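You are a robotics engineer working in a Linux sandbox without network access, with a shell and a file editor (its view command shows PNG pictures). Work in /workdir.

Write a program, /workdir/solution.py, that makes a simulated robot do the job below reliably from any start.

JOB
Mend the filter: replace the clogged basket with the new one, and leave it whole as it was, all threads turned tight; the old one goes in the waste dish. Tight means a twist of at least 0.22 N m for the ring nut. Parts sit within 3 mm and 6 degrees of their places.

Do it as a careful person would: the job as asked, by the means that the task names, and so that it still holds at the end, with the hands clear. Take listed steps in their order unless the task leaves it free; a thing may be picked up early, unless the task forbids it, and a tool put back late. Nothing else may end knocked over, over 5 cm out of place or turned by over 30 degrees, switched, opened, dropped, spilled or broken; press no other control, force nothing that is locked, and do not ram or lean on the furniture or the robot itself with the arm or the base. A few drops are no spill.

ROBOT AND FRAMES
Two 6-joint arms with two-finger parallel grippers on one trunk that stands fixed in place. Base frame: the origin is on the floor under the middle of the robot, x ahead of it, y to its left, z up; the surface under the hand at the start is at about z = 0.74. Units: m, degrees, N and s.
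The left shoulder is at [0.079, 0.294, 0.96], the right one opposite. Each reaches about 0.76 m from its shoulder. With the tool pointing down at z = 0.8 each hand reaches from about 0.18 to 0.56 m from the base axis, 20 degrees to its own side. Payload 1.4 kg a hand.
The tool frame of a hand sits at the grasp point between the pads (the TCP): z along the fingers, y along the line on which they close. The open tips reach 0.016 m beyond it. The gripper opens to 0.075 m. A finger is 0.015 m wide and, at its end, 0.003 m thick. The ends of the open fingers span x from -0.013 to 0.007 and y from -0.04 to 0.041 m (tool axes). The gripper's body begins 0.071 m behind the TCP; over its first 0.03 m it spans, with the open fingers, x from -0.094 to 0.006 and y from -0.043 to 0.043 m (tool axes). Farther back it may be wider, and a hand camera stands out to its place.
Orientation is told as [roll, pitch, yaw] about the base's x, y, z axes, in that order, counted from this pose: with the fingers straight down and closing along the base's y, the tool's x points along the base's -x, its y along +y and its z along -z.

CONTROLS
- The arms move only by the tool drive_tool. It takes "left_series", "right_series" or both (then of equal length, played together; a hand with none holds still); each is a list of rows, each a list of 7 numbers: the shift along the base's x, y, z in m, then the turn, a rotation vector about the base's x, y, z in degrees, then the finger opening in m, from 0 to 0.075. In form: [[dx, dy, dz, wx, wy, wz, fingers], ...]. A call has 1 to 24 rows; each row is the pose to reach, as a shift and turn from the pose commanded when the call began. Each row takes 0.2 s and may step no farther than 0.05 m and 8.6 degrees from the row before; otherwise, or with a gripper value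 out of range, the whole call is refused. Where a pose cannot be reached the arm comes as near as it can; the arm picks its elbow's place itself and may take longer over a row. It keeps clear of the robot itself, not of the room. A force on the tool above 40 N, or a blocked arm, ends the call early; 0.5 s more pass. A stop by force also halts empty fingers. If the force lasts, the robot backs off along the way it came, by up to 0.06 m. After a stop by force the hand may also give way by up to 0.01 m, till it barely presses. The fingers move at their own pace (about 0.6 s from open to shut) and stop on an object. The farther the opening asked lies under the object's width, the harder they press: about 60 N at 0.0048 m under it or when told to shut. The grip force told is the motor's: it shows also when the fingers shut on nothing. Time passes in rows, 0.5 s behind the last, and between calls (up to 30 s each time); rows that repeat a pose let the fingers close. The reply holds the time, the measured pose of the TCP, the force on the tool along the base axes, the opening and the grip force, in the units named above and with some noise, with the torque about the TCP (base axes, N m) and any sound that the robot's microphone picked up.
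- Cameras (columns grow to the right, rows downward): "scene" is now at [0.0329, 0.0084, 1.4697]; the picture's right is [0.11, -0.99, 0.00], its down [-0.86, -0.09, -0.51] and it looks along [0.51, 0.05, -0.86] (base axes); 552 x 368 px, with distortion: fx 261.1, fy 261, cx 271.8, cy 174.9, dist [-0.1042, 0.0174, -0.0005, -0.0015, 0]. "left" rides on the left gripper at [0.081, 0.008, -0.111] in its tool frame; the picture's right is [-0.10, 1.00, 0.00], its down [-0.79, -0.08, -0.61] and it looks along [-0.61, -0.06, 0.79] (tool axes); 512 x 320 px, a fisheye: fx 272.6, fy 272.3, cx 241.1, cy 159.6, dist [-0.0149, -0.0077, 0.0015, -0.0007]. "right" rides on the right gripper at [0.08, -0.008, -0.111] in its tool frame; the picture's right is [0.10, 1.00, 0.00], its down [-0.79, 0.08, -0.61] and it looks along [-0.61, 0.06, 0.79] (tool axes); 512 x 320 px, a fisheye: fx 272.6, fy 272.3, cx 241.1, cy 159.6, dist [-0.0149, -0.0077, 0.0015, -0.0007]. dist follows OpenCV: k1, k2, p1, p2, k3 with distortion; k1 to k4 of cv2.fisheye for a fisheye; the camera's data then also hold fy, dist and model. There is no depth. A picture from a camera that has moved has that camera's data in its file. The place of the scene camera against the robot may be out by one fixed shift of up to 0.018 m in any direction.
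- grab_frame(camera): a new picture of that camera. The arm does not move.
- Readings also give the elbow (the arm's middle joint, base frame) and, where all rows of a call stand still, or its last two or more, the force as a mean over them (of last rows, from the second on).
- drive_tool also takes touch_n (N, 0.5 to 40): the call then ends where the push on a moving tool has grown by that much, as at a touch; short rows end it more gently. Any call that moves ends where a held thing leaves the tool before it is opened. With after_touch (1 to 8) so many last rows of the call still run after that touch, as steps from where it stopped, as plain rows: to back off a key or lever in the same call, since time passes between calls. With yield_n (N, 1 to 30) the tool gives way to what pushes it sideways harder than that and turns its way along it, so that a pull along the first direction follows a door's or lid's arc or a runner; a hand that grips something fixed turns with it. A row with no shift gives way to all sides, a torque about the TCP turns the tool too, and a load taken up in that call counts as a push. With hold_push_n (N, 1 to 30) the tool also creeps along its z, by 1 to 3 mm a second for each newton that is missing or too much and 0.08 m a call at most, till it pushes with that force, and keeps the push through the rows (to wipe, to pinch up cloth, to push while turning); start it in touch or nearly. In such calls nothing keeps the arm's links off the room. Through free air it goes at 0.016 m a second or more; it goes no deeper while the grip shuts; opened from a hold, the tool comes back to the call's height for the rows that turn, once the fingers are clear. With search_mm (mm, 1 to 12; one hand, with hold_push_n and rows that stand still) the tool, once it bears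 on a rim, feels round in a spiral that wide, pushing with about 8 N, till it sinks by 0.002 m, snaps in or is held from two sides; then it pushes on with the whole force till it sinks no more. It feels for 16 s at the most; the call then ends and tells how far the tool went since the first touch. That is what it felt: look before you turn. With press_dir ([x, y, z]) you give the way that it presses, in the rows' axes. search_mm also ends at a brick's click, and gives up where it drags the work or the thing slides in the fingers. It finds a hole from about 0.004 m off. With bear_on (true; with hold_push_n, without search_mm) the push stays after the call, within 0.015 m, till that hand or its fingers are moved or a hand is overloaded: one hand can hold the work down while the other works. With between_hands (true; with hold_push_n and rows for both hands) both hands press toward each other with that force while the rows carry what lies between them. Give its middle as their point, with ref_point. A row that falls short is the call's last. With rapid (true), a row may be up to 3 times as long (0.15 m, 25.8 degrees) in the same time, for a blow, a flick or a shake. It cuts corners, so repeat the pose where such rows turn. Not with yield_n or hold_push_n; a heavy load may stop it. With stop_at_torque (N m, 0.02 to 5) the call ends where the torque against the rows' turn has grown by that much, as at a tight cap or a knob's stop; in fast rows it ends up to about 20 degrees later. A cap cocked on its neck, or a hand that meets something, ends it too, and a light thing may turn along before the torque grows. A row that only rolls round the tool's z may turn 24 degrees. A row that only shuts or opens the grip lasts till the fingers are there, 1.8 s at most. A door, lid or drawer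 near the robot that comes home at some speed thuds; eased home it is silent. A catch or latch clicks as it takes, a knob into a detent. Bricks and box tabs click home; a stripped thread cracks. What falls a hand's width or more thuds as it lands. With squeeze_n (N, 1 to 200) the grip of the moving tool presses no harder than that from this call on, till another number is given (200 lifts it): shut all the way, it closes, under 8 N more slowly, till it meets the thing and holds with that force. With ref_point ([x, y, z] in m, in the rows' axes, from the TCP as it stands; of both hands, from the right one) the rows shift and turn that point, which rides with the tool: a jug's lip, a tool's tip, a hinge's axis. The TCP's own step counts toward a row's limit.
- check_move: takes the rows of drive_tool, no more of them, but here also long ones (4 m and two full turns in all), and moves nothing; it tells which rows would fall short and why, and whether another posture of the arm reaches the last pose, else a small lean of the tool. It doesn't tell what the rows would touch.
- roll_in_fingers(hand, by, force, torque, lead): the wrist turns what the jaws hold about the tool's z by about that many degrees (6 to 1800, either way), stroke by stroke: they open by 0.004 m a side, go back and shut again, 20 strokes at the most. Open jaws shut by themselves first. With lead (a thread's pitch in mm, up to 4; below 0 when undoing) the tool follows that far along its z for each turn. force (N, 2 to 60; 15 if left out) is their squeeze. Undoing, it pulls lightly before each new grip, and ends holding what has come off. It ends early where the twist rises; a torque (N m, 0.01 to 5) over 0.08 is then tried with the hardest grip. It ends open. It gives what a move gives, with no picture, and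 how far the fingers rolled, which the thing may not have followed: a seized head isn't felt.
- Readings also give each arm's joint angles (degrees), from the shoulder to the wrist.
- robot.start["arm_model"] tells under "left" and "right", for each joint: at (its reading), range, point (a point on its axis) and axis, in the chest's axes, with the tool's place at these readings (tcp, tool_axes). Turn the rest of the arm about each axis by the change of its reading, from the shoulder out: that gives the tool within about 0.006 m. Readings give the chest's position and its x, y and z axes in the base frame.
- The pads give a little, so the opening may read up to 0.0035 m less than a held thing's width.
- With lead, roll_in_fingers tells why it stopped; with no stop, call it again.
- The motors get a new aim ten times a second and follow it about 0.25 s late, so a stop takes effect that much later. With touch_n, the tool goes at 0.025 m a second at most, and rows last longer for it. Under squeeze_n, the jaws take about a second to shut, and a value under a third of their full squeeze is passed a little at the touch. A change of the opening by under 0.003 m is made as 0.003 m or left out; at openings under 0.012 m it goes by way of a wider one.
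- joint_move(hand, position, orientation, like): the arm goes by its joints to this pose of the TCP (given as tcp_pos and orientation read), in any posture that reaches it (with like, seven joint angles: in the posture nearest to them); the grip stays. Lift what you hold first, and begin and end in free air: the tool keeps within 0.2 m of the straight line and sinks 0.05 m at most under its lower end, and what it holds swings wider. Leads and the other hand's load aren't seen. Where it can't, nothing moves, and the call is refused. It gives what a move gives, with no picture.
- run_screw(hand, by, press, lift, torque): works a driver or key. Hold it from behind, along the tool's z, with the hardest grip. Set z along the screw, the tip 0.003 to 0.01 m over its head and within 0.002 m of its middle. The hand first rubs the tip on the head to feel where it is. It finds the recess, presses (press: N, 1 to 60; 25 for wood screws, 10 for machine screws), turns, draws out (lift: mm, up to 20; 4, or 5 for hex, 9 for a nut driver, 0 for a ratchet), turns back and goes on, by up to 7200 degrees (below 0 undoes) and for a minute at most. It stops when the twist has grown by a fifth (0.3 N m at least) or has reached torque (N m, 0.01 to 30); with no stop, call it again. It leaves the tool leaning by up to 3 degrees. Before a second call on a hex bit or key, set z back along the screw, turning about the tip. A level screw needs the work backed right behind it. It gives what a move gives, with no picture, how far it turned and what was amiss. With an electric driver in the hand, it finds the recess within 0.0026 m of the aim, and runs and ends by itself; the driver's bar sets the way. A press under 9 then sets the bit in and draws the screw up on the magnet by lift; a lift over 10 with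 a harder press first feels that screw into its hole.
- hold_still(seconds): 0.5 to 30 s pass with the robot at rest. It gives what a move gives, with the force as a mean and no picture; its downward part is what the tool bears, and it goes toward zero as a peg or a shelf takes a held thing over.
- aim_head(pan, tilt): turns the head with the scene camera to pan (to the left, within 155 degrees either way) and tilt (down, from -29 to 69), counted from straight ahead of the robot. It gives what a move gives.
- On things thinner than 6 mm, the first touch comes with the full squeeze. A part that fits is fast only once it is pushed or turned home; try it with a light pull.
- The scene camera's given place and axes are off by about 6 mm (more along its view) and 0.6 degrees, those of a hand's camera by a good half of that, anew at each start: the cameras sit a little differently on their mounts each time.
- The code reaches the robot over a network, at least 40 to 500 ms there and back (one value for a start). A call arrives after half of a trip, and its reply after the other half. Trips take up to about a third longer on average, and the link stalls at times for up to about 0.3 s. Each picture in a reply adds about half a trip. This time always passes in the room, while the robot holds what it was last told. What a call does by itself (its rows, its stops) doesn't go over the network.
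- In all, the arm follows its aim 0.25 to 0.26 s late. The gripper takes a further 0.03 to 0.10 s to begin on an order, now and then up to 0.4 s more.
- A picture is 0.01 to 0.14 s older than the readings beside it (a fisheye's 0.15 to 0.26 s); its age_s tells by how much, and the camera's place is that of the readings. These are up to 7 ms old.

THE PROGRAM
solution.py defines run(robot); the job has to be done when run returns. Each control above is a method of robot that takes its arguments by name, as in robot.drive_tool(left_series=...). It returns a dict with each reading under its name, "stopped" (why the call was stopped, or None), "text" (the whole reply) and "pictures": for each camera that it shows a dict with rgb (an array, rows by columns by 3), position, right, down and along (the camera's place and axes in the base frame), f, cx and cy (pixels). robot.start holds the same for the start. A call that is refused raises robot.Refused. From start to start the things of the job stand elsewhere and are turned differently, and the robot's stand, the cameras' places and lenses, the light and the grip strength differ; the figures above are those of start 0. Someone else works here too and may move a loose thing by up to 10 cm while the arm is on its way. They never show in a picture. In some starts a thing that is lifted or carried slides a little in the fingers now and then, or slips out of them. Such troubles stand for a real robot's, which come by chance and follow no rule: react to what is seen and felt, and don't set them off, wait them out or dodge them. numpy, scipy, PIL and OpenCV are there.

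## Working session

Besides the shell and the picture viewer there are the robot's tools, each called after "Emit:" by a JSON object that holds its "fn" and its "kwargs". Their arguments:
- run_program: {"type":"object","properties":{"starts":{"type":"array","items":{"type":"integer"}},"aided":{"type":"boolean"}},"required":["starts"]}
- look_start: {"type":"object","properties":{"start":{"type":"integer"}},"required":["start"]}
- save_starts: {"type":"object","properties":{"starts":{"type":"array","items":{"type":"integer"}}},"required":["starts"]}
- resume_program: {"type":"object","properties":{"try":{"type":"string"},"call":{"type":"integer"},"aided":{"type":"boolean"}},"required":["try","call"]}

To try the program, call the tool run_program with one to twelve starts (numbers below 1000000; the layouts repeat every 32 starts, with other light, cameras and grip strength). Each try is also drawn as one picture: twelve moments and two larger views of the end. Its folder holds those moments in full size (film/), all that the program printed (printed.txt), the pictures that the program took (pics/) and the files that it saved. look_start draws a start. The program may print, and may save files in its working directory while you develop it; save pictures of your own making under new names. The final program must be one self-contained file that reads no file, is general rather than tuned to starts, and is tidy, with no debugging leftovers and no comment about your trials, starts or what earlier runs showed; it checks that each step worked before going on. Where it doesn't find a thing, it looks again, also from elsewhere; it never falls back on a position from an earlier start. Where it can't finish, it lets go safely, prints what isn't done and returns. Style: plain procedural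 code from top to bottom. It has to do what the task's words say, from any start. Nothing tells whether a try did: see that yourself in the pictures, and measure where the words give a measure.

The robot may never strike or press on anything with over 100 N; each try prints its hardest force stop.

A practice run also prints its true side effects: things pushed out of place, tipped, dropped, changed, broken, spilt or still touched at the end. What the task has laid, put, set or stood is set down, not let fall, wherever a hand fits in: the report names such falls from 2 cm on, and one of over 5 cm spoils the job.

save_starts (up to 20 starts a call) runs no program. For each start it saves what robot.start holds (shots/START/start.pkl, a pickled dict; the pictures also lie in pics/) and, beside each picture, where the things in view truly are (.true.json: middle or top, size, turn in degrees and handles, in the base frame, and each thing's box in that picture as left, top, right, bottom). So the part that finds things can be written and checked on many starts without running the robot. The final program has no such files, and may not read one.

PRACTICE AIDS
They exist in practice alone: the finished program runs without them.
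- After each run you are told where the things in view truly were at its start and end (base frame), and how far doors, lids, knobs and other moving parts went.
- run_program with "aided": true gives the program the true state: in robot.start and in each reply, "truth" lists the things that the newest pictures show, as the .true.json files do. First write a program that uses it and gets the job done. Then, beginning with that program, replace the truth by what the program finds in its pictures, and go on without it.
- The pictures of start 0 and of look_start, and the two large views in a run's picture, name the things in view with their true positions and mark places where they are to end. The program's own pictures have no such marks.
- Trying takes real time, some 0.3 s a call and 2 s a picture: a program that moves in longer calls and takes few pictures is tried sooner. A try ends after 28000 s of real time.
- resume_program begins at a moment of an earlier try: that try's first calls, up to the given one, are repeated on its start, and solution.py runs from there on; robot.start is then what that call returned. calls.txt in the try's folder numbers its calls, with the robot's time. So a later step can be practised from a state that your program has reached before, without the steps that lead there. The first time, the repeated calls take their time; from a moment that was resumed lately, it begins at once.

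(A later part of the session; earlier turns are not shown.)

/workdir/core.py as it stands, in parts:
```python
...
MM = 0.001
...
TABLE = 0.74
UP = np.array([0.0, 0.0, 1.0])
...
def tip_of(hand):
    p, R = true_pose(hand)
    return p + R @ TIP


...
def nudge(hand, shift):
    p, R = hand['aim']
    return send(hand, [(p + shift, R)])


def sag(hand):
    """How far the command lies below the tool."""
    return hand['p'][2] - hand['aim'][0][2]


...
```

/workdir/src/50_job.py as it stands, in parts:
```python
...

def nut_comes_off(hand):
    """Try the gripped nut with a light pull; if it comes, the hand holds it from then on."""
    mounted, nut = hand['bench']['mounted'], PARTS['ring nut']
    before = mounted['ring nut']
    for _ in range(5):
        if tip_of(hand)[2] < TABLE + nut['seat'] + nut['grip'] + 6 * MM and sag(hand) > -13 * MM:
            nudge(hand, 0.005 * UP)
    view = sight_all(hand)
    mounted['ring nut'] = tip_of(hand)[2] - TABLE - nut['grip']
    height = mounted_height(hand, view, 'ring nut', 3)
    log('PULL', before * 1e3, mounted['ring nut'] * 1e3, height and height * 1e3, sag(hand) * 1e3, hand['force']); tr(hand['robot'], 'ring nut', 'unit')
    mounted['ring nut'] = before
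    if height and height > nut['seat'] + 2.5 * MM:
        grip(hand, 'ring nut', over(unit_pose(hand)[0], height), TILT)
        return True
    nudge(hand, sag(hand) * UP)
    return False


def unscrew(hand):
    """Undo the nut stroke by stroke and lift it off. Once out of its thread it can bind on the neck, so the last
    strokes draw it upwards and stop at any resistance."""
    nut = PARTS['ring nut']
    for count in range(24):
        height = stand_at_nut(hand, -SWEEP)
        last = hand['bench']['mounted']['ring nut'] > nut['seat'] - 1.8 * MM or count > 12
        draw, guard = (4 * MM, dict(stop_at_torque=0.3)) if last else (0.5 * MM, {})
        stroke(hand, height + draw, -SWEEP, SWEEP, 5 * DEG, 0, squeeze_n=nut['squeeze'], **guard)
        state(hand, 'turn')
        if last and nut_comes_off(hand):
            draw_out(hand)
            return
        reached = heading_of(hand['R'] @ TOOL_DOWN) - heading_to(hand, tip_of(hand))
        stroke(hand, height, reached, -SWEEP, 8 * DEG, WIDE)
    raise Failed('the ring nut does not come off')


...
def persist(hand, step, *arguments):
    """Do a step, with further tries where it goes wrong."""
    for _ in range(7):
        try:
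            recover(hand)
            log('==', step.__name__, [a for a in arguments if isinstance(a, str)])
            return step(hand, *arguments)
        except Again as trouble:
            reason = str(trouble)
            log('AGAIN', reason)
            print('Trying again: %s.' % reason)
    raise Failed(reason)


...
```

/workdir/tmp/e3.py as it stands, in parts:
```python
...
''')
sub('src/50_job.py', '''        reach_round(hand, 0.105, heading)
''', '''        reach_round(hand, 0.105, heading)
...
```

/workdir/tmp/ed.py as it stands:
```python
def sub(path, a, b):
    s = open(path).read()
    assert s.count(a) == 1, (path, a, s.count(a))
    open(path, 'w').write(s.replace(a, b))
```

Emit:
{"fn": "run_program", "kwargs": {"starts": [9,208,209,210,211,212,213,214,215,216,217,218], "aided": true}}

```text
start 9: the program ran to its end; ended at 1006 s after 540 calls; force stops 0; side effects: none; picture: runs/036_start9/film.png
truly, at the start (base frame, m): suction filter unit middle [0.509, 0.018, 0.783], turned -109.0 degrees; new basket middle [0.377, 0.306, 0.791], turned 27.0 degrees; coarse strainer middle [0.509, 0.018, 0.822], turned -109.0 degrees; splash cone middle [0.509, 0.018, 0.853], turned -109.0 degrees; filter dome middle [0.509, 0.018, 0.848], turned -109.0 degrees; ring nut middle [0.509, 0.018, 0.816], turned -109.0 degrees; waste dish top [0.368, -0.201, 0.746], turned -97.0 degrees; waste dish middle [0.368, -0.201, 0.753], turned -97.0 degrees; blue spares tray middle [0.394, 0.277, 0.745], turned -81.0 degrees; suction filter leaflet middle [0.721, 0.037, 0.873], turned -95.0 degrees
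truly, at the end (base frame, m): suction filter unit middle [0.509, 0.018, 0.783], turned -109.0 degrees; new basket middle [0.509, 0.018, 0.821], turned -6.0 degrees; coarse strainer middle [0.509, 0.018, 0.822], turned -103.0 degrees; splash cone middle [0.509, 0.018, 0.853], turned -87.0 degrees; filter dome middle [0.508, 0.018, 0.848], turned -110.0 degrees; ring nut middle [0.509, 0.018, 0.816], turned -133.0 degrees; clogged basket middle [0.368, -0.204, 0.791], turned -150.0 degrees; waste dish top [0.368, -0.201, 0.746], turned -97.0 degrees; blue spares tray middle [0.394, 0.277, 0.745], turned -81.0 degrees; waste dish middle [0.368, -0.201, 0.753], turned -97.0 degrees
Trying again: the splash cone is not where it was.
The filter is mended.

start 208: the program ran to its end; ended at 799 s after 525 calls; force stops 0; side effects: none; picture: runs/036_start208/film.png
truly, at the start (base frame, m): suction filter unit middle [0.522, 0.068, 0.783], turned -86.0 degrees; new basket middle [0.52, 0.306, 0.791], turned 52.0 degrees; coarse strainer middle [0.522, 0.068, 0.822], turned -86.0 degrees; splash cone middle [0.522, 0.068, 0.853], turned -86.0 degrees; filter dome middle [0.522, 0.068, 0.848], turned -86.0 degrees; ring nut middle [0.522, 0.068, 0.816], turned -86.0 degrees; waste dish top [0.562, -0.195, 0.746], turned -101.0 degrees; waste dish middle [0.562, -0.195, 0.753], turned -101.0 degrees; blue spares tray middle [0.542, 0.288, 0.745], turned -107.0 degrees
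truly, at the end (base frame, m): suction filter unit middle [0.521, 0.068, 0.783], turned -86.0 degrees; new basket middle [0.522, 0.068, 0.821], turned 24.0 degrees; coarse strainer middle [0.522, 0.068, 0.822], turned -91.0 degrees; splash cone middle [0.522, 0.068, 0.853], turned -93.0 degrees; filter dome middle [0.521, 0.069, 0.848], turned -83.0 degrees; ring nut middle [0.521, 0.068, 0.816], turned -111.0 degrees; clogged basket middle [0.564, -0.199, 0.791], turned -129.0 degrees; waste dish top [0.562, -0.195, 0.746], turned -101.0 degrees; blue spares tray middle [0.542, 0.288, 0.745], turned -107.0 degrees
The filter is mended.

start 209: the program ran to its end; ended at 889 s after 524 calls; force stops 0; side effects: none; picture: runs/036_start209/film.png
truly, at the start (base frame, m): suction filter unit middle [0.49, 0.1, 0.783], turned -122.0 degrees; new basket middle [0.549, 0.375, 0.791], turned -5.0 degrees; coarse strainer middle [0.49, 0.1, 0.822], turned -122.0 degrees; splash cone middle [0.49, 0.1, 0.853], turned -122.0 degrees; filter dome middle [0.49, 0.1, 0.848], turned -122.0 degrees; ring nut middle [0.49, 0.1, 0.816], turned -122.0 degrees; waste dish top [0.55, -0.13, 0.746], turned -67.0 degrees; waste dish middle [0.55, -0.13, 0.753], turned -67.0 degrees; blue spares tray middle [0.555, 0.396, 0.745], turned -122.0 degrees
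truly, at the end (base frame, m): suction filter unit middle [0.487, 0.101, 0.783], turned -124.0 degrees; new basket middle [0.488, 0.101, 0.821], turned -40.0 degrees; coarse strainer middle [0.487, 0.102, 0.822], turned -126.0 degrees; splash cone middle [0.488, 0.101, 0.853], turned -130.0 degrees; filter dome middle [0.487, 0.101, 0.848], turned -124.0 degrees; ring nut middle [0.487, 0.101, 0.816], turned -141.0 degrees; clogged basket middle [0.55, -0.131, 0.791], turned -161.0 degrees; waste dish top [0.55, -0.13, 0.746], turned -67.0 degrees; blue spares tray middle [0.555, 0.396, 0.745], turned -122.0 degrees
The filter is mended.

start 210: the program ran to its end; ended at 701 s after 507 calls; force stops 0; side effects: none; picture: runs/036_start210/film.png
truly, at the start (base frame, m): suction filter unit middle [0.483, 0.093, 0.783], turned -94.0 degrees; new basket middle [0.421, 0.354, 0.791], turned -130.0 degrees; coarse strainer middle [0.483, 0.093, 0.822], turned -94.0 degrees; splash cone middle [0.483, 0.093, 0.853], turned -94.0 degrees; filter dome middle [0.483, 0.093, 0.848], turned -94.0 degrees; ring nut middle [0.483, 0.093, 0.816], turned -94.0 degrees; waste dish top [0.435, -0.168, 0.746], turned -73.0 degrees; waste dish middle [0.435, -0.168, 0.753], turned -73.0 degrees; blue spares tray middle [0.431, 0.33, 0.745], turned -84.0 degrees; suction filter leaflet middle [0.693, 0.164, 0.873], turned -85.0 degrees
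truly, at the end (base frame, m): suction filter unit middle [0.481, 0.093, 0.783], turned -95.0 degrees; new basket middle [0.482, 0.093, 0.821], turned -164.0 degrees; coarse strainer middle [0.482, 0.093, 0.822], turned -94.0 degrees; splash cone middle [0.482, 0.093, 0.853], turned -94.0 degrees; filter dome middle [0.481, 0.093, 0.848], turned -92.0 degrees; ring nut middle [0.481, 0.093, 0.816], turned -114.0 degrees; clogged basket middle [0.426, -0.156, 0.791], turned -121.0 degrees; waste dish top [0.435, -0.168, 0.746], turned -73.0 degrees; blue spares tray middle [0.431, 0.33, 0.745], turned -84.0 degrees; waste dish middle [0.435, -0.168, 0.753], turned -73.0 degrees
The filter is mended.

start 211: the program ran to its end; ended at 791 s after 503 calls; force stops 0; side effects: none; picture: runs/036_start211/film.png
truly, at the start (base frame, m): suction filter unit middle [0.484, 0.172, 0.783], turned -96.0 degrees; new basket middle [0.395, 0.406, 0.791], turned -161.0 degrees; splash cone middle [0.484, 0.172, 0.853], turned -96.0 degrees; filter dome middle [0.484, 0.172, 0.848], turned -96.0 degrees; ring nut middle [0.484, 0.172, 0.816], turned -96.0 degrees; waste dish top [0.411, -0.074, 0.746], turned -60.0 degrees; waste dish middle [0.411, -0.074, 0.753], turned -60.0 degrees; blue spares tray middle [0.41, 0.39, 0.745], turned -67.0 degrees
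truly, at the end (base frame, m): suction filter unit middle [0.48, 0.172, 0.783], turned -97.0 degrees; new basket middle [0.48, 0.171, 0.821], turned 175.0 degrees; coarse strainer middle [0.48, 0.171, 0.822], turned -100.0 degrees; splash cone middle [0.48, 0.171, 0.853], turned -94.0 degrees; filter dome middle [0.479, 0.172, 0.848], turned -100.0 degrees; ring nut middle [0.48, 0.172, 0.816], turned -116.0 degrees; clogged basket middle [0.41, -0.078, 0.791], turned -125.0 degrees; waste dish top [0.411, -0.074, 0.746], turned -60.0 degrees; blue spares tray middle [0.41, 0.39, 0.745], turned -67.0 degrees
Trying again: the new basket slipped out of the fingers.
Trying again: the strainer is not where it was.
The filter is mended.

start 212: the program ran to its end; ended at 701 s after 485 calls; force stops 0; side effects: none; picture: runs/036_start212/film.png
truly, at the start (base frame, m): suction filter unit middle [0.502, 0.11, 0.783], turned -32.0 degrees; new basket middle [0.521, 0.377, 0.791], turned -69.0 degrees; coarse strainer middle [0.502, 0.11, 0.822], turned -32.0 degrees; splash cone middle [0.502, 0.11, 0.853], turned -32.0 degrees; filter dome middle [0.502, 0.11, 0.848], turned -32.0 degrees; ring nut middle [0.502, 0.11, 0.816], turned -32.0 degrees; waste dish top [0.493, -0.107, 0.746], turned -75.0 degrees; waste dish middle [0.493, -0.107, 0.753], turned -75.0 degrees; blue spares tray middle [0.549, 0.392, 0.745], turned -82.0 degrees
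truly, at the end (base frame, m): suction filter unit middle [0.499, 0.11, 0.783], turned -32.0 degrees; new basket middle [0.499, 0.11, 0.821], turned -102.0 degrees; coarse strainer middle [0.499, 0.11, 0.822], turned -35.0 degrees; splash cone middle [0.499, 0.11, 0.853], turned -36.0 degrees; filter dome middle [0.499, 0.11, 0.848], turned -33.0 degrees; ring nut middle [0.499, 0.11, 0.816], turned -54.0 degrees; clogged basket middle [0.482, -0.104, 0.791], turned -53.0 degrees; waste dish top [0.493, -0.107, 0.746], turned -75.0 degrees; blue spares tray middle [0.549, 0.392, 0.745], turned -82.0 degrees
The filter is mended.

start 213: the program ran to its end; ended at 834 s after 560 calls; force stops 0; side effects: none; picture: runs/036_start213/film.png
truly, at the start (base frame, m): suction filter unit middle [0.472, 0.138, 0.783], turned -92.0 degrees; new basket middle [0.564, 0.348, 0.791], turned -119.0 degrees; coarse strainer middle [0.472, 0.138, 0.822], turned -92.0 degrees; splash cone middle [0.472, 0.138, 0.853], turned -92.0 degrees; filter dome middle [0.472, 0.138, 0.848], turned -92.0 degrees; ring nut middle [0.472, 0.138, 0.816], turned -92.0 degrees; waste dish top [0.533, -0.127, 0.746], turned -92.0 degrees; blue spares tray middle [0.574, 0.314, 0.745], turned -91.0 degrees; waste dish middle [0.533, -0.127, 0.753], turned -92.0 degrees
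truly, at the end (base frame, m): suction filter unit middle [0.471, 0.138, 0.783], turned -92.0 degrees; new basket middle [0.472, 0.138, 0.821], turned -146.0 degrees; coarse strainer middle [0.472, 0.138, 0.822], turned -88.0 degrees; splash cone middle [0.472, 0.138, 0.853], turned -87.0 degrees; filter dome middle [0.471, 0.138, 0.848], turned -93.0 degrees; ring nut middle [0.471, 0.138, 0.816], turned -114.0 degrees; clogged basket middle [0.525, -0.141, 0.791], turned -130.0 degrees; waste dish top [0.533, -0.127, 0.746], turned -92.0 degrees; blue spares tray middle [0.574, 0.314, 0.745], turned -91.0 degrees
The filter is mended.

start 214: the program ran to its end; ended at 851 s after 546 calls; force stops 0; side effects: none; picture: runs/036_start214/film.png
truly, at the start (base frame, m): suction filter unit middle [0.44, 0.203, 0.783], turned -128.0 degrees; new basket middle [0.559, 0.345, 0.791], turned -17.0 degrees; coarse strainer middle [0.44, 0.203, 0.822], turned -128.0 degrees; splash cone middle [0.44, 0.203, 0.853], turned -128.0 degrees; filter dome middle [0.44, 0.203, 0.848], turned -128.0 degrees; ring nut middle [0.44, 0.203, 0.816], turned -128.0 degrees; waste dish top [0.538, -0.122, 0.746], turned -125.0 degrees; waste dish middle [0.538, -0.122, 0.753], turned -125.0 degrees; blue spares tray middle [0.577, 0.377, 0.745], turned -94.0 degrees
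truly, at the end (base frame, m): suction filter unit middle [0.436, 0.204, 0.783], turned -129.0 degrees; new basket middle [0.436, 0.203, 0.821], turned -35.0 degrees; coarse strainer middle [0.436, 0.203, 0.822], turned -118.0 degrees; splash cone middle [0.436, 0.203, 0.853], turned -128.0 degrees; filter dome middle [0.435, 0.203, 0.848], turned -129.0 degrees; ring nut middle [0.436, 0.204, 0.816], turned -144.0 degrees; clogged basket middle [0.536, -0.124, 0.791], turned -165.0 degrees; waste dish top [0.538, -0.122, 0.746], turned -125.0 degrees; blue spares tray middle [0.577, 0.377, 0.745], turned -94.0 degrees
The filter is mended.

start 215: the program ran to its end; ended at 810 s after 497 calls; force stops 0; side effects: none; picture: runs/036_start215/film.png
truly, at the start (base frame, m): suction filter unit middle [0.295, 0.188, 0.783], turned -60.0 degrees; new basket middle [0.371, 0.43, 0.791], turned 22.0 degrees; coarse strainer middle [0.295, 0.188, 0.822], turned -60.0 degrees; splash cone middle [0.295, 0.188, 0.853], turned -60.0 degrees; seal ring middle [0.295, 0.188, 0.817], turned -60.0 degrees; filter dome middle [0.295, 0.188, 0.848], turned -60.0 degrees; ring nut middle [0.295, 0.188, 0.816], turned -60.0 degrees; clogged basket middle [0.295, 0.188, 0.821], turned -60.0 degrees; waste dish top [0.402, -0.077, 0.746], turned -79.0 degrees; blue spares tray middle [0.39, 0.437, 0.745], turned -82.0 degrees; waste dish middle [0.402, -0.077, 0.753], turned -79.0 degrees; suction filter leaflet middle [0.652, 0.108, 0.873], turned -102.0 degrees
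truly, at the end (base frame, m): suction filter unit middle [0.279, 0.194, 0.783], turned -57.0 degrees; new basket middle [0.279, 0.194, 0.821], turned -27.0 degrees; coarse strainer middle [0.279, 0.194, 0.822], turned -56.0 degrees; splash cone middle [0.28, 0.194, 0.853], turned -56.0 degrees; filter dome middle [0.279, 0.194, 0.848], turned -60.0 degrees; ring nut middle [0.279, 0.194, 0.816], turned -84.0 degrees; clogged basket middle [0.405, -0.084, 0.791], turned -78.0 degrees; waste dish top [0.402, -0.077, 0.746], turned -79.0 degrees; blue spares tray middle [0.39, 0.437, 0.745], turned -82.0 degrees
The filter is mended.

start 216: the program ran to its end; ended at 801 s after 534 calls; force stops 0; side effects: none; picture: runs/036_start216/film.png
truly, at the start (base frame, m): suction filter unit middle [0.543, 0.263, 0.783], turned -112.0 degrees; new basket middle [0.46, 0.423, 0.791], turned -135.0 degrees; coarse strainer middle [0.543, 0.263, 0.822], turned -112.0 degrees; splash cone middle [0.543, 0.263, 0.853], turned -112.0 degrees; filter dome middle [0.543, 0.263, 0.848], turned -112.0 degrees; ring nut middle [0.543, 0.263, 0.816], turned -112.0 degrees; waste dish top [0.516, -0.056, 0.746], turned -82.0 degrees; waste dish middle [0.516, -0.056, 0.753], turned -82.0 degrees; blue spares tray middle [0.482, 0.438, 0.745], turned -77.0 degrees
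truly, at the end (base frame, m): suction filter unit middle [0.542, 0.263, 0.783], turned -113.0 degrees; new basket middle [0.542, 0.263, 0.821], turned -157.0 degrees; coarse strainer middle [0.542, 0.263, 0.822], turned -118.0 degrees; splash cone middle [0.543, 0.263, 0.853], turned -116.0 degrees; filter dome middle [0.542, 0.264, 0.848], turned -105.0 degrees; ring nut middle [0.542, 0.263, 0.816], turned -138.0 degrees; clogged basket middle [0.516, -0.057, 0.791], turned -164.0 degrees; waste dish top [0.516, -0.056, 0.746], turned -82.0 degrees; blue spares tray middle [0.482, 0.438, 0.745], turned -77.0 degrees
The filter is mended.

start 217: the program ran to its end; ended at 791 s after 526 calls; force stops 0; side effects: none; picture: runs/036_start217/film.png
truly, at the start (base frame, m): suction filter unit middle [0.41, 0.128, 0.783], turned -22.0 degrees; new basket middle [0.412, 0.291, 0.791], turned -123.0 degrees; coarse strainer middle [0.41, 0.128, 0.822], turned -22.0 degrees; splash cone middle [0.41, 0.128, 0.853], turned -22.0 degrees; filter dome middle [0.41, 0.128, 0.848], turned -22.0 degrees; ring nut middle [0.41, 0.128, 0.816], turned -22.0 degrees; waste dish top [0.385, -0.144, 0.746], turned -83.0 degrees; blue spares tray middle [0.395, 0.323, 0.745], turned -92.0 degrees; waste dish middle [0.385, -0.144, 0.753], turned -83.0 degrees
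truly, at the end (base frame, m): suction filter unit middle [0.408, 0.129, 0.783], turned -21.0 degrees; new basket middle [0.408, 0.128, 0.821], turned -147.0 degrees; coarse strainer middle [0.408, 0.129, 0.822], turned -22.0 degrees; splash cone middle [0.408, 0.128, 0.853], turned -15.0 degrees; filter dome middle [0.408, 0.129, 0.848], turned -22.0 degrees; ring nut middle [0.408, 0.129, 0.816], turned -40.0 degrees; clogged basket middle [0.384, -0.148, 0.791], turned -49.0 degrees; waste dish top [0.385, -0.144, 0.746], turned -83.0 degrees; blue spares tray middle [0.395, 0.323, 0.745], turned -92.0 degrees; waste dish middle [0.385, -0.144, 0.753], turned -83.0 degrees
Trying again: the ring nut slipped out of the fingers.
The filter is mended.

start 218: the program ran to its end; ended at 723 s after 510 calls; force stops 0; side effects: none; picture: runs/036_start218/film.png
truly, at the start (base frame, m): suction filter unit middle [0.498, 0.087, 0.783], turned -32.0 degrees; new basket middle [0.485, 0.273, 0.791], turned -113.0 degrees; coarse strainer middle [0.498, 0.087, 0.822], turned -32.0 degrees; splash cone middle [0.498, 0.087, 0.853], turned -32.0 degrees; filter dome middle [0.498, 0.087, 0.848], turned -32.0 degrees; ring nut middle [0.498, 0.087, 0.816], turned -32.0 degrees; waste dish top [0.503, -0.193, 0.746], turned -77.0 degrees; blue spares tray middle [0.464, 0.297, 0.745], turned -94.0 degrees; waste dish middle [0.503, -0.193, 0.753], turned -77.0 degrees
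truly, at the end (base frame, m): suction filter unit middle [0.494, 0.088, 0.783], turned -34.0 degrees; new basket middle [0.494, 0.088, 0.821], turned -135.0 degrees; coarse strainer middle [0.494, 0.088, 0.822], turned -35.0 degrees; splash cone middle [0.494, 0.088, 0.853], turned -35.0 degrees; filter dome middle [0.494, 0.088, 0.848], turned -34.0 degrees; ring nut middle [0.494, 0.088, 0.816], turned -56.0 degrees; clogged basket middle [0.507, -0.195, 0.791], turned -84.0 degrees; waste dish top [0.503, -0.193, 0.746], turned -77.0 degrees; blue spares tray middle [0.464, 0.297, 0.745], turned -94.0 degrees; waste dish middle [0.503, -0.193, 0.753], turned -77.0 degrees
The filter is mended.
```

```bash
cd /workdir; grep -E "truth unit|==|turn t" runs/036_start215/log.txt | awk '/truth unit/{k=$4" "$5" "$7" "$8; if(k!=last){print prev; print; last=k}; next} /==/{print} {prev=$0}' | cut -c1-190 | head -60; for d in runs/036_*; do echo $d $(grep -E "PULL" $d/log.txt | awk '{printf "%.1f>%s(%.0f) ", $3,substr($5,1,4),$6}') STOPS $(grep -c "STOP" $d/log.txt) CAUGHT $(grep -c CAUGHT $d/log.txt); done
```

```text
[3] == get_ready []
[19] == put_aside ['ring nut']
[19] == put_aside ['ring nut']
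[25]    truth unit [295. 188. 783.] -60.0 0
[77] turn t 174.4 tip [293.3 184.5 812.1] [ -0.4 -29.2  13.4] aim-read [ 2.  -0.   4.7] [ 0.6 -0.5  0.5] F [ 0.   0.8 -5.7] T [ 0.04 -0.06 -0.05] w 0.0614 17.5
[80]    truth unit [288. 190. 783.] -57.0 0
[85] turn t 188.5 tip [289.  187.2 813. ] [ -0.5 -29.6  13. ] aim-read [ 3.2 -0.1  5.5] [ 0.3 -0.5  1.3] F [ 2.9 -1.  -5.2] T [ 0.43  0.26 -0.07] w 0.0611 16.9
[88]    truth unit [280. 193. 783.] -56.0 0
[110] == put_aside ['dome']
[129] == put_aside ['splash cone']
[148] == put_aside ['strainer']
[168] == throw_away []
[194] == put_back ['new basket']
[239] == put_back ['strainer']
[295] == put_back ['splash cone']
[331] == put_back ['dome']
[370] == put_back ['ring nut']
[370] == put_back ['ring nut']
[427]    truth unit [279. 193. 783.] -56.0 0
[427] == tighten []
[490] turn t 799.1 tip [291.8 189.7 809.1] [  0.  -30.2 -51.8] aim-read [-1.8 -2.4 -1.4] [ 0.3  0.1 -4. ] F [-0.6 -2.5 -0.4] T [0.13 0.02 0.61] w 0.0606 17.4
[492]    truth unit [279. 194. 783.] -57.0 0
runs/036_start208 69.3>69.8(-16) 69.6>70.3(-15) 70.1>79.6(-7) STOPS 0 CAUGHT 0
runs/036_start209 69.3>70.2(-13) 69.6>70.5(-17) 70.1>83.2(-5) STOPS 0 CAUGHT 0
runs/036_start210 69.5>70.3(-13) 69.7>79.5(-4) STOPS 0 CAUGHT 1
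runs/036_start211 69.3>69.5(-16) 69.3>70.2(-16) 70.2>77.7(-4) STOPS 1 CAUGHT 0
runs/036_start212 69.4>70.1(-16) 69.7>70.7(-15) 70.1>78.1(-6) STOPS 0 CAUGHT 0
runs/036_start213 69.4>70.1(-16) 69.8>77.5(-5) STOPS 0 CAUGHT 0
runs/036_start214 69.2>69.7(-17) 69.7>70.3(-13) 70.2>78.3(-4) STOPS 0 CAUGHT 0
runs/036_start215 69.5>70.7(-14) 69.8>70.6(-15) 70.2>82.6(-2) STOPS 0 CAUGHT 0
runs/036_start216 69.4>70.1(-17) 69.8>70.6(-17) 70.2>77.9(-5) STOPS 0 CAUGHT 0
runs/036_start217 69.3>70.4(-13) 69.7>70.8(-17) 69.9>80.7(-4) STOPS 1 CAUGHT 0
runs/036_start218 69.5>70.3(-16) 69.8>70.6(-15) 70.1>81.4(-5) STOPS 0 CAUGHT 0
runs/036_start9 69.6>85.2(-6) STOPS 0 CAUGHT 0
```

```bash
cd /workdir && grep -h "PULL" runs/036*/log.txt runs/035*/log.txt | sed -E 's/\[[0-9]+\] PULL//; s/([0-9]\.[0-9])[0-9]+/\1/g; s/ +/ /g' | awk '{printf "%s | ", $0; if (NR%3==0) print ""}'; echo; grep -h -B3 -A6 "STOP" runs/036_start21[17]/log.txt | cut -c1-200; grep -E "^\[|left_tcp|left_wrist_force" runs/036_start215/text.txt | paste -sd' ' | sed 's/ \[\([0-9]*\)\] drive/\n[\1] drive/g' | cut -c1-160 | awk -F'[][]' '$2>=76 && $2<=92'
```

```text
 69.2 69.1 69.8 -15.5 [-2.5 1.3 -5.9] |  69.5 69.2 70.3 -14.9 [ 4. -0.4 -7. ] |  70.0 78.1 79.6 -7.0 [ 0.6 -0.4 -1.5] | 
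 69.2 68.1 70.2 -13.0 [ 0.2 0.9 -7.4] |  69.6 69.2 70.5 -17.2 [-0.7 2. -9.6] |  70.1 82.6 83.2 -5.0 [ 2.7 -1.7 -0.8] | 
 69.5 68.1 70.3 -13.2 [ 1.1 -0.4 -5.4] |  69.7 78.3 79.5 -4.2 [ 2. -2.1 -0.3] |  69.2 69.1 69.5 -16.3 [ 1.6 0.4 -8.7] | 
 69.3 69.4 70.2 -16.3 [ 0.9 -0.3 -8.8] |  70.1 77.2 77.7 -4.3 [ 0.2 -0.1 -0.6] |  69.3 68.2 70.1 -15.9 [ 0.9 0.7 -9.3] | 
 69.6 67.8 70.7 -15.3 [ 2.7 -0.2 -7.8] |  70.0 77.9 78.1 -5.7 [ 0.1 -0.2 -1.1] |  69.4 70.0 70.1 -16.3 [ 1.1 0.5 -8.6] | 
 69.7 77.0 77.5 -5.3 [ 0.1 -0.9 -0.5] |  69.2 68.2 69.7 -17.4 [ 3.1 -0.7 -10.4] |  69.7 68.3 70.3 -13.2 [ 1.7 -0.1 -6.8] | 
 70.2 78.4 78.3 -4.2 [ 0.2 0.4 -3. ] |  69.5 69.3 70.7 -13.8 [ -0.2 0.7 -10.5] |  69.8 70.3 70.6 -14.7 [ 0.1 0.9 -13.2] | 
 70.2 82.6 82.6 -2.3 [-0.1 0.7 -1.2] |  69.4 70.5 70.1 -17.1 [ 0.5 0.3 -8.8] |  69.7 70.8 70.6 -17.3 [ 2.2 -0.8 -6.6] | 
 70.1 77.4 77.9 -5.2 [-0.7 0.1 -1.3] |  69.2 70.0 70.4 -13.1 [ 1.8 -1.3 -8.2] |  69.6 69.8 70.8 -17.2 [ 2. 0.1 -10.4] | 
 69.9 79.5 80.7 -4.1 [-1.5 1.6 -0.6] |  69.4 68.7 70.3 -16.3 [-0.3 1.7 -9.5] |  69.7 69.5 70.6 -15.3 [ 1.3 1. -9.5] | 
 70.1 80.1 81.4 -5.2 [-0.2 0. -0.4] |  69.5 81.7 85.2 -6.0 [-3.7 3.5 -1.1] |  69.2 73.0 70.2 -17.1 [-3. 2.4 -7. ] | 
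 69.5 72.1 70.6 -17.0 [-1.9 2.2 -6.8] |  70.0 78.5 78.6 -7.1 [ 0.5 -0.4 -1.3] |  69.5 69.3 70.2 -16.4 [ 2. 0.2 -6. ] | 
 69.8 77.0 77.8 -4.4 [ 1.1 -0.3 -0.5] |  69.4 70.8 70.6 -16.3 [ 0.6 1.7 -8. ] |  69.8 79.7 79.7 -2.7 [-3.5 2.3 0.8] | 
 69.5 68.1 70.5 -16.9 [ 3.3 -1.1 -8. ] |  69.9 80.5 83.5 -5.6 [-0.9 -0.2 -0.7] |  69.5 69.5 71.1 -17.4 [ 0. 1.6 -9.7] | 
 70.1 78.5 81.4 -2.3 [-0.7 0.4 -1. ] |  69.2 68.6 70.4 -16.6 [ 1.5 1.1 -8.1] |  69.9 77.4 77.7 0.3 [-2.4 0.8 -0.9] | 
 69.2 68.9 69.8 -15.9 [ 1.1 -0.9 -8.2] |  69.7 70.1 70.2 -16.4 [ 1.8 0.7 -9.3] |  69.8 76.9 77.0 -5.3 [ 0.6 0.1 -1.6] | 
 69.4 70.1 70.2 -15.3 [ 2.6 -1.8 -7.7] |  69.5 77.9 77.3 -5.2 [ 1.5 -0.4 -0.6] | 
[222]     foot [ 0.6 -0.2] z 82.9 lag [-0.1  1.  -2.1] lean [-0.9  0.1] F [0.  0.3 0.6]
[223]     foot [-0.6  0. ] z 81.0 lag [ 0.5  0.9 -1.7] lean [-0.8  0.1] F [-0.2  0.2  0.1]
[224]     foot [ 0.  -0.2] z 75.0 lag [-0.1  1.2 -1.8] lean [-0.8  0.1] F [0.6 0.2 0. ]
[225] STOP stopped in row 1 (left hand): the held thing left the tool; the commanded pose is now the measured one
[225] TEXT stopped in row 1 (left hand): the held thing left the tool; the commanded pose is now the measured one
[225] AGAIN the new basket slipped out of the fingers
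[226]    truth new basket [480. 171. 821.] 175.0 0
[231]   fit 6 match 0.79 n 258 |z| 0.9 d [-0.3 -0.1 -0.3] [0.  0.2 0.1]
[231]   fit 1 match 0.74 n 56 |z| 0.9 d [-1.   0.8  1.2] [ 0.1 -0.3  0. ]
[231] == put_back ['new basket']
--
[371] == put_back ['ring nut']
[376]   fit 1 match 0.97 n 149 |z| 1.3 d [-0.5  1.3 -0.4] [ 0.5 -0.1  0. ]
[378]   fit 1 match 0.94 n 182 |z| 1.5 d [-0.6  0.8  0.4] [ 0.6 -0.1  0. ]
[383] STOP stopped in row 6 (left hand): the held thing left the tool; the commanded pose is now the measured one
[383] TEXT stopped in row 6 (left hand): the held thing left the tool; the commanded pose is now the measured one
[383] AGAIN the ring nut slipped out of the fingers
[384]    truth ring nut [472. 537. 751.] 23.0 0
[392]   poses [477. 543.] 1 6.1s sc 133 match 0.97 tilt 1 [475. 542. 751.] | alt sc 66 match 0.67 tilt 170 [476. 543. 750.]
[392] FOUND ring nut [475.3933 542.4841 751.5915] tilt 0.8181 match 0.9673
[392]    truth ring nut [472. 537. 751.] 23.0 0
[77] drive_tool {'squeeze_n': 20, 'stop_at_torque': 0.3} [17]  left_tcp_pos: [0.2889, 0.189, 0.8263] left_wrist_force: [0.0, 0.8, -5.7]
[78] drive_tool {} [1]  left_tcp_pos: [0.2881, 0.1886, 0.8265] left_wrist_force: [3.3, -0.4, -9.7]
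[79] drive_tool {} [1]  left_tcp_pos: [0.2822, 0.1905, 0.8271] left_wrist_force: [-0.2, 0.7, -10.5]
[81] drive_tool {} [1]  left_tcp_pos: [0.2823, 0.1908, 0.8264] left_wrist_force: [-3.4, -0.1, 7.4]
[82] drive_tool {} [11]  left_tcp_pos: [0.2829, 0.1958, 0.8236] left_wrist_force: [-0.9, -0.2, -0.6]
[84] drive_tool {} [1]  left_tcp_pos: [0.2855, 0.1979, 0.8252] left_wrist_force: [-0.4, -0.4, -1.3]
[85] drive_tool {'squeeze_n': 20, 'stop_at_torque': 0.3} [17]  left_tcp_pos: [0.2822, 0.1908, 0.8276] left_wrist_force: [2.9, -1.0, -5.2]
[86] drive_tool {} [1]  left_tcp_pos: [0.281, 0.191, 0.8278] left_wrist_force: [4.2, -0.3, -9.4]
[87] drive_tool {} [1]  left_tcp_pos: [0.2746, 0.1931, 0.8284] left_wrist_force: [0.1, 0.9, -13.2]
[89] drive_tool {} [1]  left_tcp_pos: [0.2744, 0.1931, 0.8279] left_wrist_force: [-4.4, 2.4, 6.1]
[90] drive_tool {} [12]  left_tcp_pos: [0.2753, 0.2003, 0.8269] left_wrist_force: [-2.3, -0.3, -1.0]
[92] drive_tool {} [1]  left_tcp_pos: [0.2775, 0.2006, 0.8276] left_wrist_force: [-0.6, 0.1, -0.1]
```

```bash
cd /workdir && cat > tmp/e5.py <<'E'
from ed import sub
sub('src/50_job.py', '''def nut_comes_off(hand):
    """Try the gripped nut with a light pull; if it comes, the hand holds it from then on."""''', '''def nut_comes_off(hand, pull):
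    """Try the gripped nut with a pull of about this force; if it comes, the hand holds it from then on."""''')
sub('src/50_job.py', '''    for _ in range(5):
        if tip_of(hand)[2] < TABLE + nut['seat'] + nut['grip'] + 6 * MM and sag(hand) > -13 * MM:
            nudge(hand, 0.005 * UP)
''', '''    for _ in range(7):
        if tip_of(hand)[2] < TABLE + nut['seat'] + nut['grip'] + 6 * MM and -hand['force'][2] < pull:
            nudge(hand, 0.003 * UP)
''')
sub('src/50_job.py', '''        if last and nut_comes_off(hand):''', '''        if last and nut_comes_off(hand, 4 if count < 16 else 8):''')
E
PYTHONPATH=tmp python3 tmp/e5.py && ./fin | tail -1 && ./mk && cp -r src tmp/src_v3
```

```text
1727 lines; long: []
```

Emit:
{"fn": "run_program", "kwargs": {"starts": [215,219,220,221,222,223,224,225,226,227,228,229], "aided": true}}

```text
start 215: the program ran to its end; ended at 786 s after 475 calls; force stops 0; side effects: none; picture: runs/037_start215/film.png
truly, at the start (base frame, m): suction filter unit middle [0.295, 0.188, 0.783], turned -60.0 degrees; new basket middle [0.371, 0.43, 0.791], turned 22.0 degrees; coarse strainer middle [0.295, 0.188, 0.822], turned -60.0 degrees; splash cone middle [0.295, 0.188, 0.853], turned -60.0 degrees; seal ring middle [0.295, 0.188, 0.817], turned -60.0 degrees; filter dome middle [0.295, 0.188, 0.848], turned -60.0 degrees; ring nut middle [0.295, 0.188, 0.816], turned -60.0 degrees; clogged basket middle [0.295, 0.188, 0.821], turned -60.0 degrees; waste dish top [0.402, -0.077, 0.746], turned -79.0 degrees; blue spares tray middle [0.39, 0.437, 0.745], turned -82.0 degrees; waste dish middle [0.402, -0.077, 0.753], turned -79.0 degrees; suction filter leaflet middle [0.652, 0.108, 0.873],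 turned -102.0 degrees
truly, at the end (base frame, m): suction filter unit middle [0.295, 0.188, 0.783], turned -60.0 degrees; new basket middle [0.295, 0.188, 0.821], turned -26.0 degrees; coarse strainer middle [0.295, 0.188, 0.822], turned -53.0 degrees; splash cone middle [0.295, 0.188, 0.853], turned -54.0 degrees; filter dome middle [0.295, 0.188, 0.848], turned -59.0 degrees; ring nut middle [0.295, 0.188, 0.816], turned -73.0 degrees; clogged basket middle [0.406, -0.08, 0.791], turned -82.0 degrees; waste dish top [0.402, -0.077, 0.746], turned -79.0 degrees; blue spares tray middle [0.39, 0.437, 0.745], turned -82.0 degrees
The filter is mended.

start 219: the program ran to its end; ended at 723 s after 491 calls; force stops 0; side effects: none; picture: runs/037_start219/film.png
truly, at the start (base frame, m): suction filter unit middle [0.488, 0.117, 0.783], turned -54.0 degrees; new basket middle [0.463, 0.294, 0.791], turned -55.0 degrees; coarse strainer middle [0.488, 0.117, 0.822], turned -54.0 degrees; splash cone middle [0.488, 0.117, 0.853], turned -54.0 degrees; filter dome middle [0.488, 0.117, 0.848], turned -54.0 degrees; ring nut middle [0.488, 0.117, 0.816], turned -54.0 degrees; waste dish top [0.452, -0.137, 0.746], turned -88.0 degrees; waste dish middle [0.452, -0.137, 0.753], turned -88.0 degrees; blue spares tray middle [0.444, 0.324, 0.745], turned -69.0 degrees
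truly, at the end (base frame, m): suction filter unit middle [0.488, 0.117, 0.783], turned -54.0 degrees; new basket middle [0.488, 0.117, 0.821], turned -77.0 degrees; coarse strainer middle [0.488, 0.117, 0.822], turned -43.0 degrees; splash cone middle [0.488, 0.117, 0.853], turned -44.0 degrees; filter dome middle [0.488, 0.118, 0.848], turned -54.0 degrees; ring nut middle [0.488, 0.117, 0.816], turned -80.0 degrees; clogged basket middle [0.439, -0.129, 0.791], turned -79.0 degrees; waste dish top [0.452, -0.137, 0.746], turned -88.0 degrees; blue spares tray middle [0.444, 0.324, 0.745], turned -69.0 degrees; waste dish middle [0.452, -0.137, 0.753], turned -88.0 degrees
The filter is mended.

start 220: the program ran to its end; ended at 772 s after 503 calls; force stops 0; side effects: none; picture: runs/037_start220/film.png
truly, at the start (base frame, m): suction filter unit middle [0.498, 0.232, 0.783], turned -102.0 degrees; new basket middle [0.503, 0.452, 0.791], turned 118.0 degrees; coarse strainer middle [0.498, 0.232, 0.822], turned -102.0 degrees; splash cone middle [0.498, 0.232, 0.853], turned -102.0 degrees; filter dome middle [0.498, 0.232, 0.848], turned -102.0 degrees; ring nut middle [0.498, 0.232, 0.816], turned -102.0 degrees; waste dish top [0.492, -0.055, 0.746], turned -92.0 degrees; waste dish middle [0.492, -0.055, 0.753], turned -92.0 degrees; blue spares tray middle [0.487, 0.427, 0.745], turned -118.0 degrees
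truly, at the end (base frame, m): suction filter unit middle [0.498, 0.232, 0.783], turned -102.0 degrees; new basket middle [0.498, 0.233, 0.821], turned 91.0 degrees; coarse strainer middle [0.498, 0.233, 0.822], turned -113.0 degrees; splash cone middle [0.498, 0.233, 0.853], turned -102.0 degrees; seal ring middle [0.498, 0.233, 0.817], turned -101.0 degrees; filter dome middle [0.498, 0.233, 0.848], turned -101.0 degrees; ring nut middle [0.498, 0.232, 0.816], turned -119.0 degrees; clogged basket middle [0.493, -0.057, 0.791], turned -132.0 degrees; waste dish top [0.492, -0.055, 0.746], turned -92.0 degrees; blue spares tray middle [0.487, 0.427, 0.745], turned -118.0 degrees
The filter is mended.

start 221: the program ran to its end; ended at 804 s after 522 calls; force stops 0; side effects: none; picture: runs/037_start221/film.png
truly, at the start (base frame, m): suction filter unit middle [0.518, 0.115, 0.783], turned -145.0 degrees; new basket middle [0.587, 0.369, 0.791], turned 45.0 degrees; coarse strainer middle [0.518, 0.115, 0.822], turned -145.0 degrees; splash cone middle [0.518, 0.115, 0.853], turned -145.0 degrees; filter dome middle [0.518, 0.115, 0.848], turned -145.0 degrees; ring nut middle [0.518, 0.115, 0.816], turned -145.0 degrees; waste dish top [0.589, -0.161, 0.746], turned -104.0 degrees; blue spares tray middle [0.583, 0.336, 0.745], turned -81.0 degrees; waste dish middle [0.589, -0.161, 0.753], turned -104.0 degrees
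truly, at the end (base frame, m): suction filter unit middle [0.518, 0.115, 0.783], turned -145.0 degrees; new basket middle [0.518, 0.115, 0.821], turned 17.0 degrees; coarse strainer middle [0.518, 0.115, 0.822], turned -140.0 degrees; splash cone middle [0.517, 0.115, 0.853], turned -142.0 degrees; filter dome middle [0.518, 0.116, 0.848], turned -145.0 degrees; ring nut middle [0.518, 0.115, 0.816], turned -172.0 degrees; clogged basket middle [0.588, -0.163, 0.791], turned -177.0 degrees; waste dish top [0.589, -0.161, 0.746], turned -104.0 degrees; blue spares tray middle [0.583, 0.336, 0.745], turned -81.0 degrees
The filter is mended.

start 222: the program ran to its end; ended at 906 s after 559 calls; force stops 0; side effects: none; picture: runs/037_start222/film.png
truly, at the start (base frame, m): suction filter unit middle [0.489, 0.089, 0.783], turned -48.0 degrees; new basket middle [0.484, 0.361, 0.791], turned -105.0 degrees; coarse strainer middle [0.489, 0.089, 0.822], turned -48.0 degrees; splash cone middle [0.489, 0.089, 0.853], turned -48.0 degrees; filter dome middle [0.489, 0.089, 0.848], turned -48.0 degrees; ring nut middle [0.489, 0.089, 0.816], turned -48.0 degrees; waste dish top [0.556, -0.132, 0.746], turned -59.0 degrees; blue spares tray middle [0.472, 0.345, 0.745], turned -107.0 degrees; waste dish middle [0.556, -0.132, 0.753], turned -59.0 degrees
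truly, at the end (base frame, m): suction filter unit middle [0.489, 0.089, 0.783], turned -48.0 degrees; new basket middle [0.489, 0.088, 0.821], turned -137.0 degrees; coarse strainer middle [0.489, 0.088, 0.822], turned -49.0 degrees; splash cone middle [0.489, 0.088, 0.853], turned -49.0 degrees; filter dome middle [0.489, 0.089, 0.848], turned -42.0 degrees; ring nut middle [0.489, 0.089, 0.816], turned -67.0 degrees; clogged basket middle [0.556, -0.134, 0.791], turned -84.0 degrees; waste dish top [0.556, -0.132, 0.746], turned -59.0 degrees; blue spares tray middle [0.472, 0.345, 0.745], turned -107.0 degrees
Trying again: the ring nut is not where it was.
The filter is mended.

start 223: the program ran to its end; ended at 806 s after 522 calls; force stops 0; side effects: none; picture: runs/037_start223/film.png
truly, at the start (base frame, m): suction filter unit middle [0.477, 0.079, 0.783], turned -88.0 degrees; new basket middle [0.44, 0.364, 0.791], turned -62.0 degrees; coarse strainer middle [0.477, 0.079, 0.822], turned -88.0 degrees; splash cone middle [0.477, 0.079, 0.853], turned -88.0 degrees; filter dome middle [0.477, 0.079, 0.848], turned -88.0 degrees; ring nut middle [0.477, 0.079, 0.816], turned -88.0 degrees; waste dish top [0.526, -0.167, 0.746], turned -113.0 degrees; waste dish middle [0.526, -0.167, 0.753], turned -113.0 degrees; blue spares tray middle [0.471, 0.342, 0.745], turned -87.0 degrees
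truly, at the end (base frame, m): suction filter unit middle [0.477, 0.08, 0.783], turned -88.0 degrees; new basket middle [0.478, 0.079, 0.821], turned -101.0 degrees; coarse strainer middle [0.478, 0.079, 0.822], turned -94.0 degrees; splash cone middle [0.478, 0.079, 0.853], turned -94.0 degrees; filter dome middle [0.477, 0.08, 0.848], turned -85.0 degrees; ring nut middle [0.477, 0.08, 0.816], turned -110.0 degrees; clogged basket middle [0.525, -0.168, 0.791], turned -131.0 degrees; waste dish top [0.526, -0.167, 0.746], turned -113.0 degrees; blue spares tray middle [0.47, 0.342, 0.745], turned -86.0 degrees
Trying again: the ring nut is not where it was.
The filter is mended.

start 224: the program ran to its end; ended at 722 s after 487 calls; force stops 0; side effects: none; picture: runs/037_start224/film.png
truly, at the start (base frame, m): suction filter unit middle [0.409, 0.139, 0.783], turned -46.0 degrees; new basket middle [0.471, 0.313, 0.791], turned -157.0 degrees; coarse strainer middle [0.409, 0.139, 0.822], turned -46.0 degrees; splash cone middle [0.409, 0.139, 0.853], turned -46.0 degrees; filter dome middle [0.409, 0.139, 0.848], turned -46.0 degrees; ring nut middle [0.409, 0.139, 0.816], turned -46.0 degrees; waste dish top [0.424, -0.124, 0.746], turned -69.0 degrees; blue spares tray middle [0.451, 0.345, 0.745], turned -112.0 degrees; waste dish middle [0.424, -0.124, 0.753], turned -69.0 degrees
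truly, at the end (base frame, m): suction filter unit middle [0.409, 0.139, 0.783], turned -46.0 degrees; new basket middle [0.409, 0.139, 0.821], turned 175.0 degrees; coarse strainer middle [0.409, 0.139, 0.822], turned -48.0 degrees; splash cone middle [0.409, 0.139, 0.853], turned -47.0 degrees; filter dome middle [0.408, 0.139, 0.848], turned -46.0 degrees; ring nut middle [0.409, 0.139, 0.816], turned -74.0 degrees; clogged basket middle [0.425, -0.126, 0.791], turned -70.0 degrees; waste dish top [0.424, -0.124, 0.746], turned -69.0 degrees; blue spares tray middle [0.451, 0.345, 0.745], turned -112.0 degrees
The filter is mended.

start 225: the program ran to its end; ended at 748 s after 517 calls; force stops 0; side effects: none; picture: runs/037_start225/film.png
truly, at the start (base frame, m): suction filter unit middle [0.491, 0.118, 0.783], turned -87.0 degrees; new basket middle [0.49, 0.356, 0.791], turned -34.0 degrees; coarse strainer middle [0.491, 0.118, 0.822], turned -87.0 degrees; splash cone middle [0.491, 0.118, 0.853], turned -87.0 degrees; filter dome middle [0.491, 0.118, 0.848], turned -87.0 degrees; ring nut middle [0.491, 0.118, 0.816], turned -87.0 degrees; waste dish top [0.43, -0.169, 0.746], turned -113.0 degrees; waste dish middle [0.43, -0.169, 0.753], turned -113.0 degrees; blue spares tray middle [0.509, 0.333, 0.745], turned -78.0 degrees
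truly, at the end (base frame, m): suction filter unit middle [0.491, 0.118, 0.783], turned -87.0 degrees; new basket middle [0.492, 0.118, 0.821], turned -62.0 degrees; coarse strainer middle [0.492, 0.118, 0.822], turned -93.0 degrees; splash cone middle [0.492, 0.118, 0.853], turned -91.0 degrees; filter dome middle [0.491, 0.118, 0.848], turned -81.0 degrees; ring nut middle [0.491, 0.118, 0.816], turned -109.0 degrees; clogged basket middle [0.429, -0.173, 0.791], turned -138.0 degrees; waste dish top [0.43, -0.169, 0.746], turned -113.0 degrees; blue spares tray middle [0.509, 0.333, 0.745], turned -78.0 degrees; waste dish middle [0.43, -0.169, 0.753], turned -113.0 degrees
The filter is mended.

start 226: the program ran to its end; ended at 746 s after 530 calls; force stops 0; side effects: none; picture: runs/037_start226/film.png
truly, at the start (base frame, m): suction filter unit middle [0.516, 0.087, 0.783], turned -98.0 degrees; new basket middle [0.497, 0.242, 0.791], turned 138.0 degrees; coarse strainer middle [0.516, 0.087, 0.822], turned -98.0 degrees; splash cone middle [0.516, 0.087, 0.853], turned -98.0 degrees; filter dome middle [0.516, 0.087, 0.848], turned -98.0 degrees; ring nut middle [0.516, 0.087, 0.816], turned -98.0 degrees; waste dish top [0.439, -0.194, 0.746], turned -87.0 degrees; waste dish middle [0.439, -0.194, 0.753], turned -87.0 degrees; blue spares tray middle [0.518, 0.272, 0.745], turned -100.0 degrees
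truly, at the end (base frame, m): suction filter unit middle [0.516, 0.087, 0.783], turned -98.0 degrees; new basket middle [0.516, 0.086, 0.821], turned 119.0 degrees; coarse strainer middle [0.516, 0.087, 0.822], turned -94.0 degrees; splash cone middle [0.516, 0.086, 0.853], turned -92.0 degrees; filter dome middle [0.515, 0.087, 0.848], turned -98.0 degrees; ring nut middle [0.516, 0.087, 0.816], turned -126.0 degrees; clogged basket middle [0.436, -0.198, 0.791], turned -144.0 degrees; waste dish top [0.439, -0.194, 0.746], turned -87.0 degrees; blue spares tray middle [0.518, 0.272, 0.745], turned -100.0 degrees; waste dish middle [0.439, -0.194, 0.753], turned -87.0 degrees
The filter is mended.

start 227: the program ran to its end; ended at 797 s after 531 calls; force stops 0; side effects: none; picture: runs/037_start227/film.png
truly, at the start (base frame, m): suction filter unit middle [0.502, 0.03, 0.783], turned -98.0 degrees; new basket middle [0.576, 0.269, 0.791], turned 18.0 degrees; coarse strainer middle [0.502, 0.03, 0.822], turned -98.0 degrees; splash cone middle [0.502, 0.03, 0.853], turned -98.0 degrees; filter dome middle [0.502, 0.03, 0.848], turned -98.0 degrees; ring nut middle [0.502, 0.03, 0.816], turned -98.0 degrees; waste dish top [0.565, -0.226, 0.746], turned -112.0 degrees; waste dish middle [0.565, -0.226, 0.753], turned -112.0 degrees; blue spares tray middle [0.557, 0.27, 0.745], turned -86.0 degrees
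truly, at the end (base frame, m): suction filter unit middle [0.502, 0.03, 0.783], turned -98.0 degrees; new basket middle [0.502, 0.029, 0.821], turned -11.0 degrees; coarse strainer middle [0.502, 0.029, 0.822], turned -98.0 degrees; splash cone middle [0.502, 0.029, 0.853], turned -99.0 degrees; filter dome middle [0.502, 0.03, 0.848], turned -98.0 degrees; ring nut middle [0.502, 0.03, 0.816], turned -114.0 degrees; clogged basket middle [0.564, -0.228, 0.791], turned -133.0 degrees; waste dish top [0.565, -0.226, 0.746], turned -112.0 degrees; blue spares tray middle [0.557, 0.27, 0.745], turned -86.0 degrees
The filter is mended.

start 228: the program ran to its end; ended at 746 s after 523 calls; force stops 0; side effects: none; picture: runs/037_start228/film.png
truly, at the start (base frame, m): suction filter unit middle [0.513, 0.132, 0.783], turned -143.0 degrees; new basket middle [0.572, 0.335, 0.791], turned -35.0 degrees; coarse strainer middle [0.513, 0.132, 0.822], turned -143.0 degrees; splash cone middle [0.513, 0.132, 0.853], turned -143.0 degrees; filter dome middle [0.513, 0.132, 0.848], turned -143.0 degrees; ring nut middle [0.513, 0.132, 0.816], turned -143.0 degrees; waste dish top [0.513, -0.121, 0.746], turned -108.0 degrees; waste dish middle [0.513, -0.121, 0.753], turned -108.0 degrees; blue spares tray middle [0.561, 0.351, 0.745], turned -62.0 degrees
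truly, at the end (base frame, m): suction filter unit middle [0.513, 0.132, 0.783], turned -143.0 degrees; new basket middle [0.513, 0.132, 0.821], turned -63.0 degrees; coarse strainer middle [0.513, 0.132, 0.822], turned -132.0 degrees; splash cone middle [0.514, 0.132, 0.853], turned -138.0 degrees; filter dome middle [0.513, 0.132, 0.848], turned -143.0 degrees; ring nut middle [0.513, 0.132, 0.816], turned -171.0 degrees; clogged basket middle [0.515, -0.122, 0.791], turned 175.0 degrees; waste dish top [0.513, -0.121, 0.746], turned -108.0 degrees; blue spares tray middle [0.561, 0.351, 0.745], turned -62.0 degrees
The filter is mended.

start 229: the program ran to its end; ended at 751 s after 516 calls; force stops 0; side effects: none; picture: runs/037_start229/film.png
truly, at the start (base frame, m): suction filter unit middle [0.488, 0.094, 0.783], turned -82.0 degrees; new basket middle [0.504, 0.384, 0.791], turned 56.0 degrees; splash cone middle [0.488, 0.094, 0.853], turned -82.0 degrees; filter dome middle [0.488, 0.094, 0.848], turned -82.0 degrees; ring nut middle [0.488, 0.094, 0.816], turned -82.0 degrees; waste dish top [0.492, -0.102, 0.746], turned -57.0 degrees; waste dish middle [0.492, -0.102, 0.753], turned -57.0 degrees; blue spares tray middle [0.533, 0.4, 0.745], turned -105.0 degrees
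truly, at the end (base frame, m): suction filter unit middle [0.488, 0.095, 0.783], turned -82.0 degrees; new basket middle [0.488, 0.094, 0.821], turned 19.0 degrees; coarse strainer middle [0.488, 0.094, 0.822], turned -87.0 degrees; splash cone middle [0.488, 0.094, 0.853], turned -92.0 degrees; filter dome middle [0.487, 0.095, 0.848], turned -82.0 degrees; ring nut middle [0.488, 0.095, 0.816], turned -110.0 degrees; clogged basket middle [0.479, -0.093, 0.791], turned -99.0 degrees; waste dish top [0.492, -0.102, 0.746], turned -57.0 degrees; blue spares tray middle [0.533, 0.4, 0.745], turned -105.0 degrees
The filter is mended.
```

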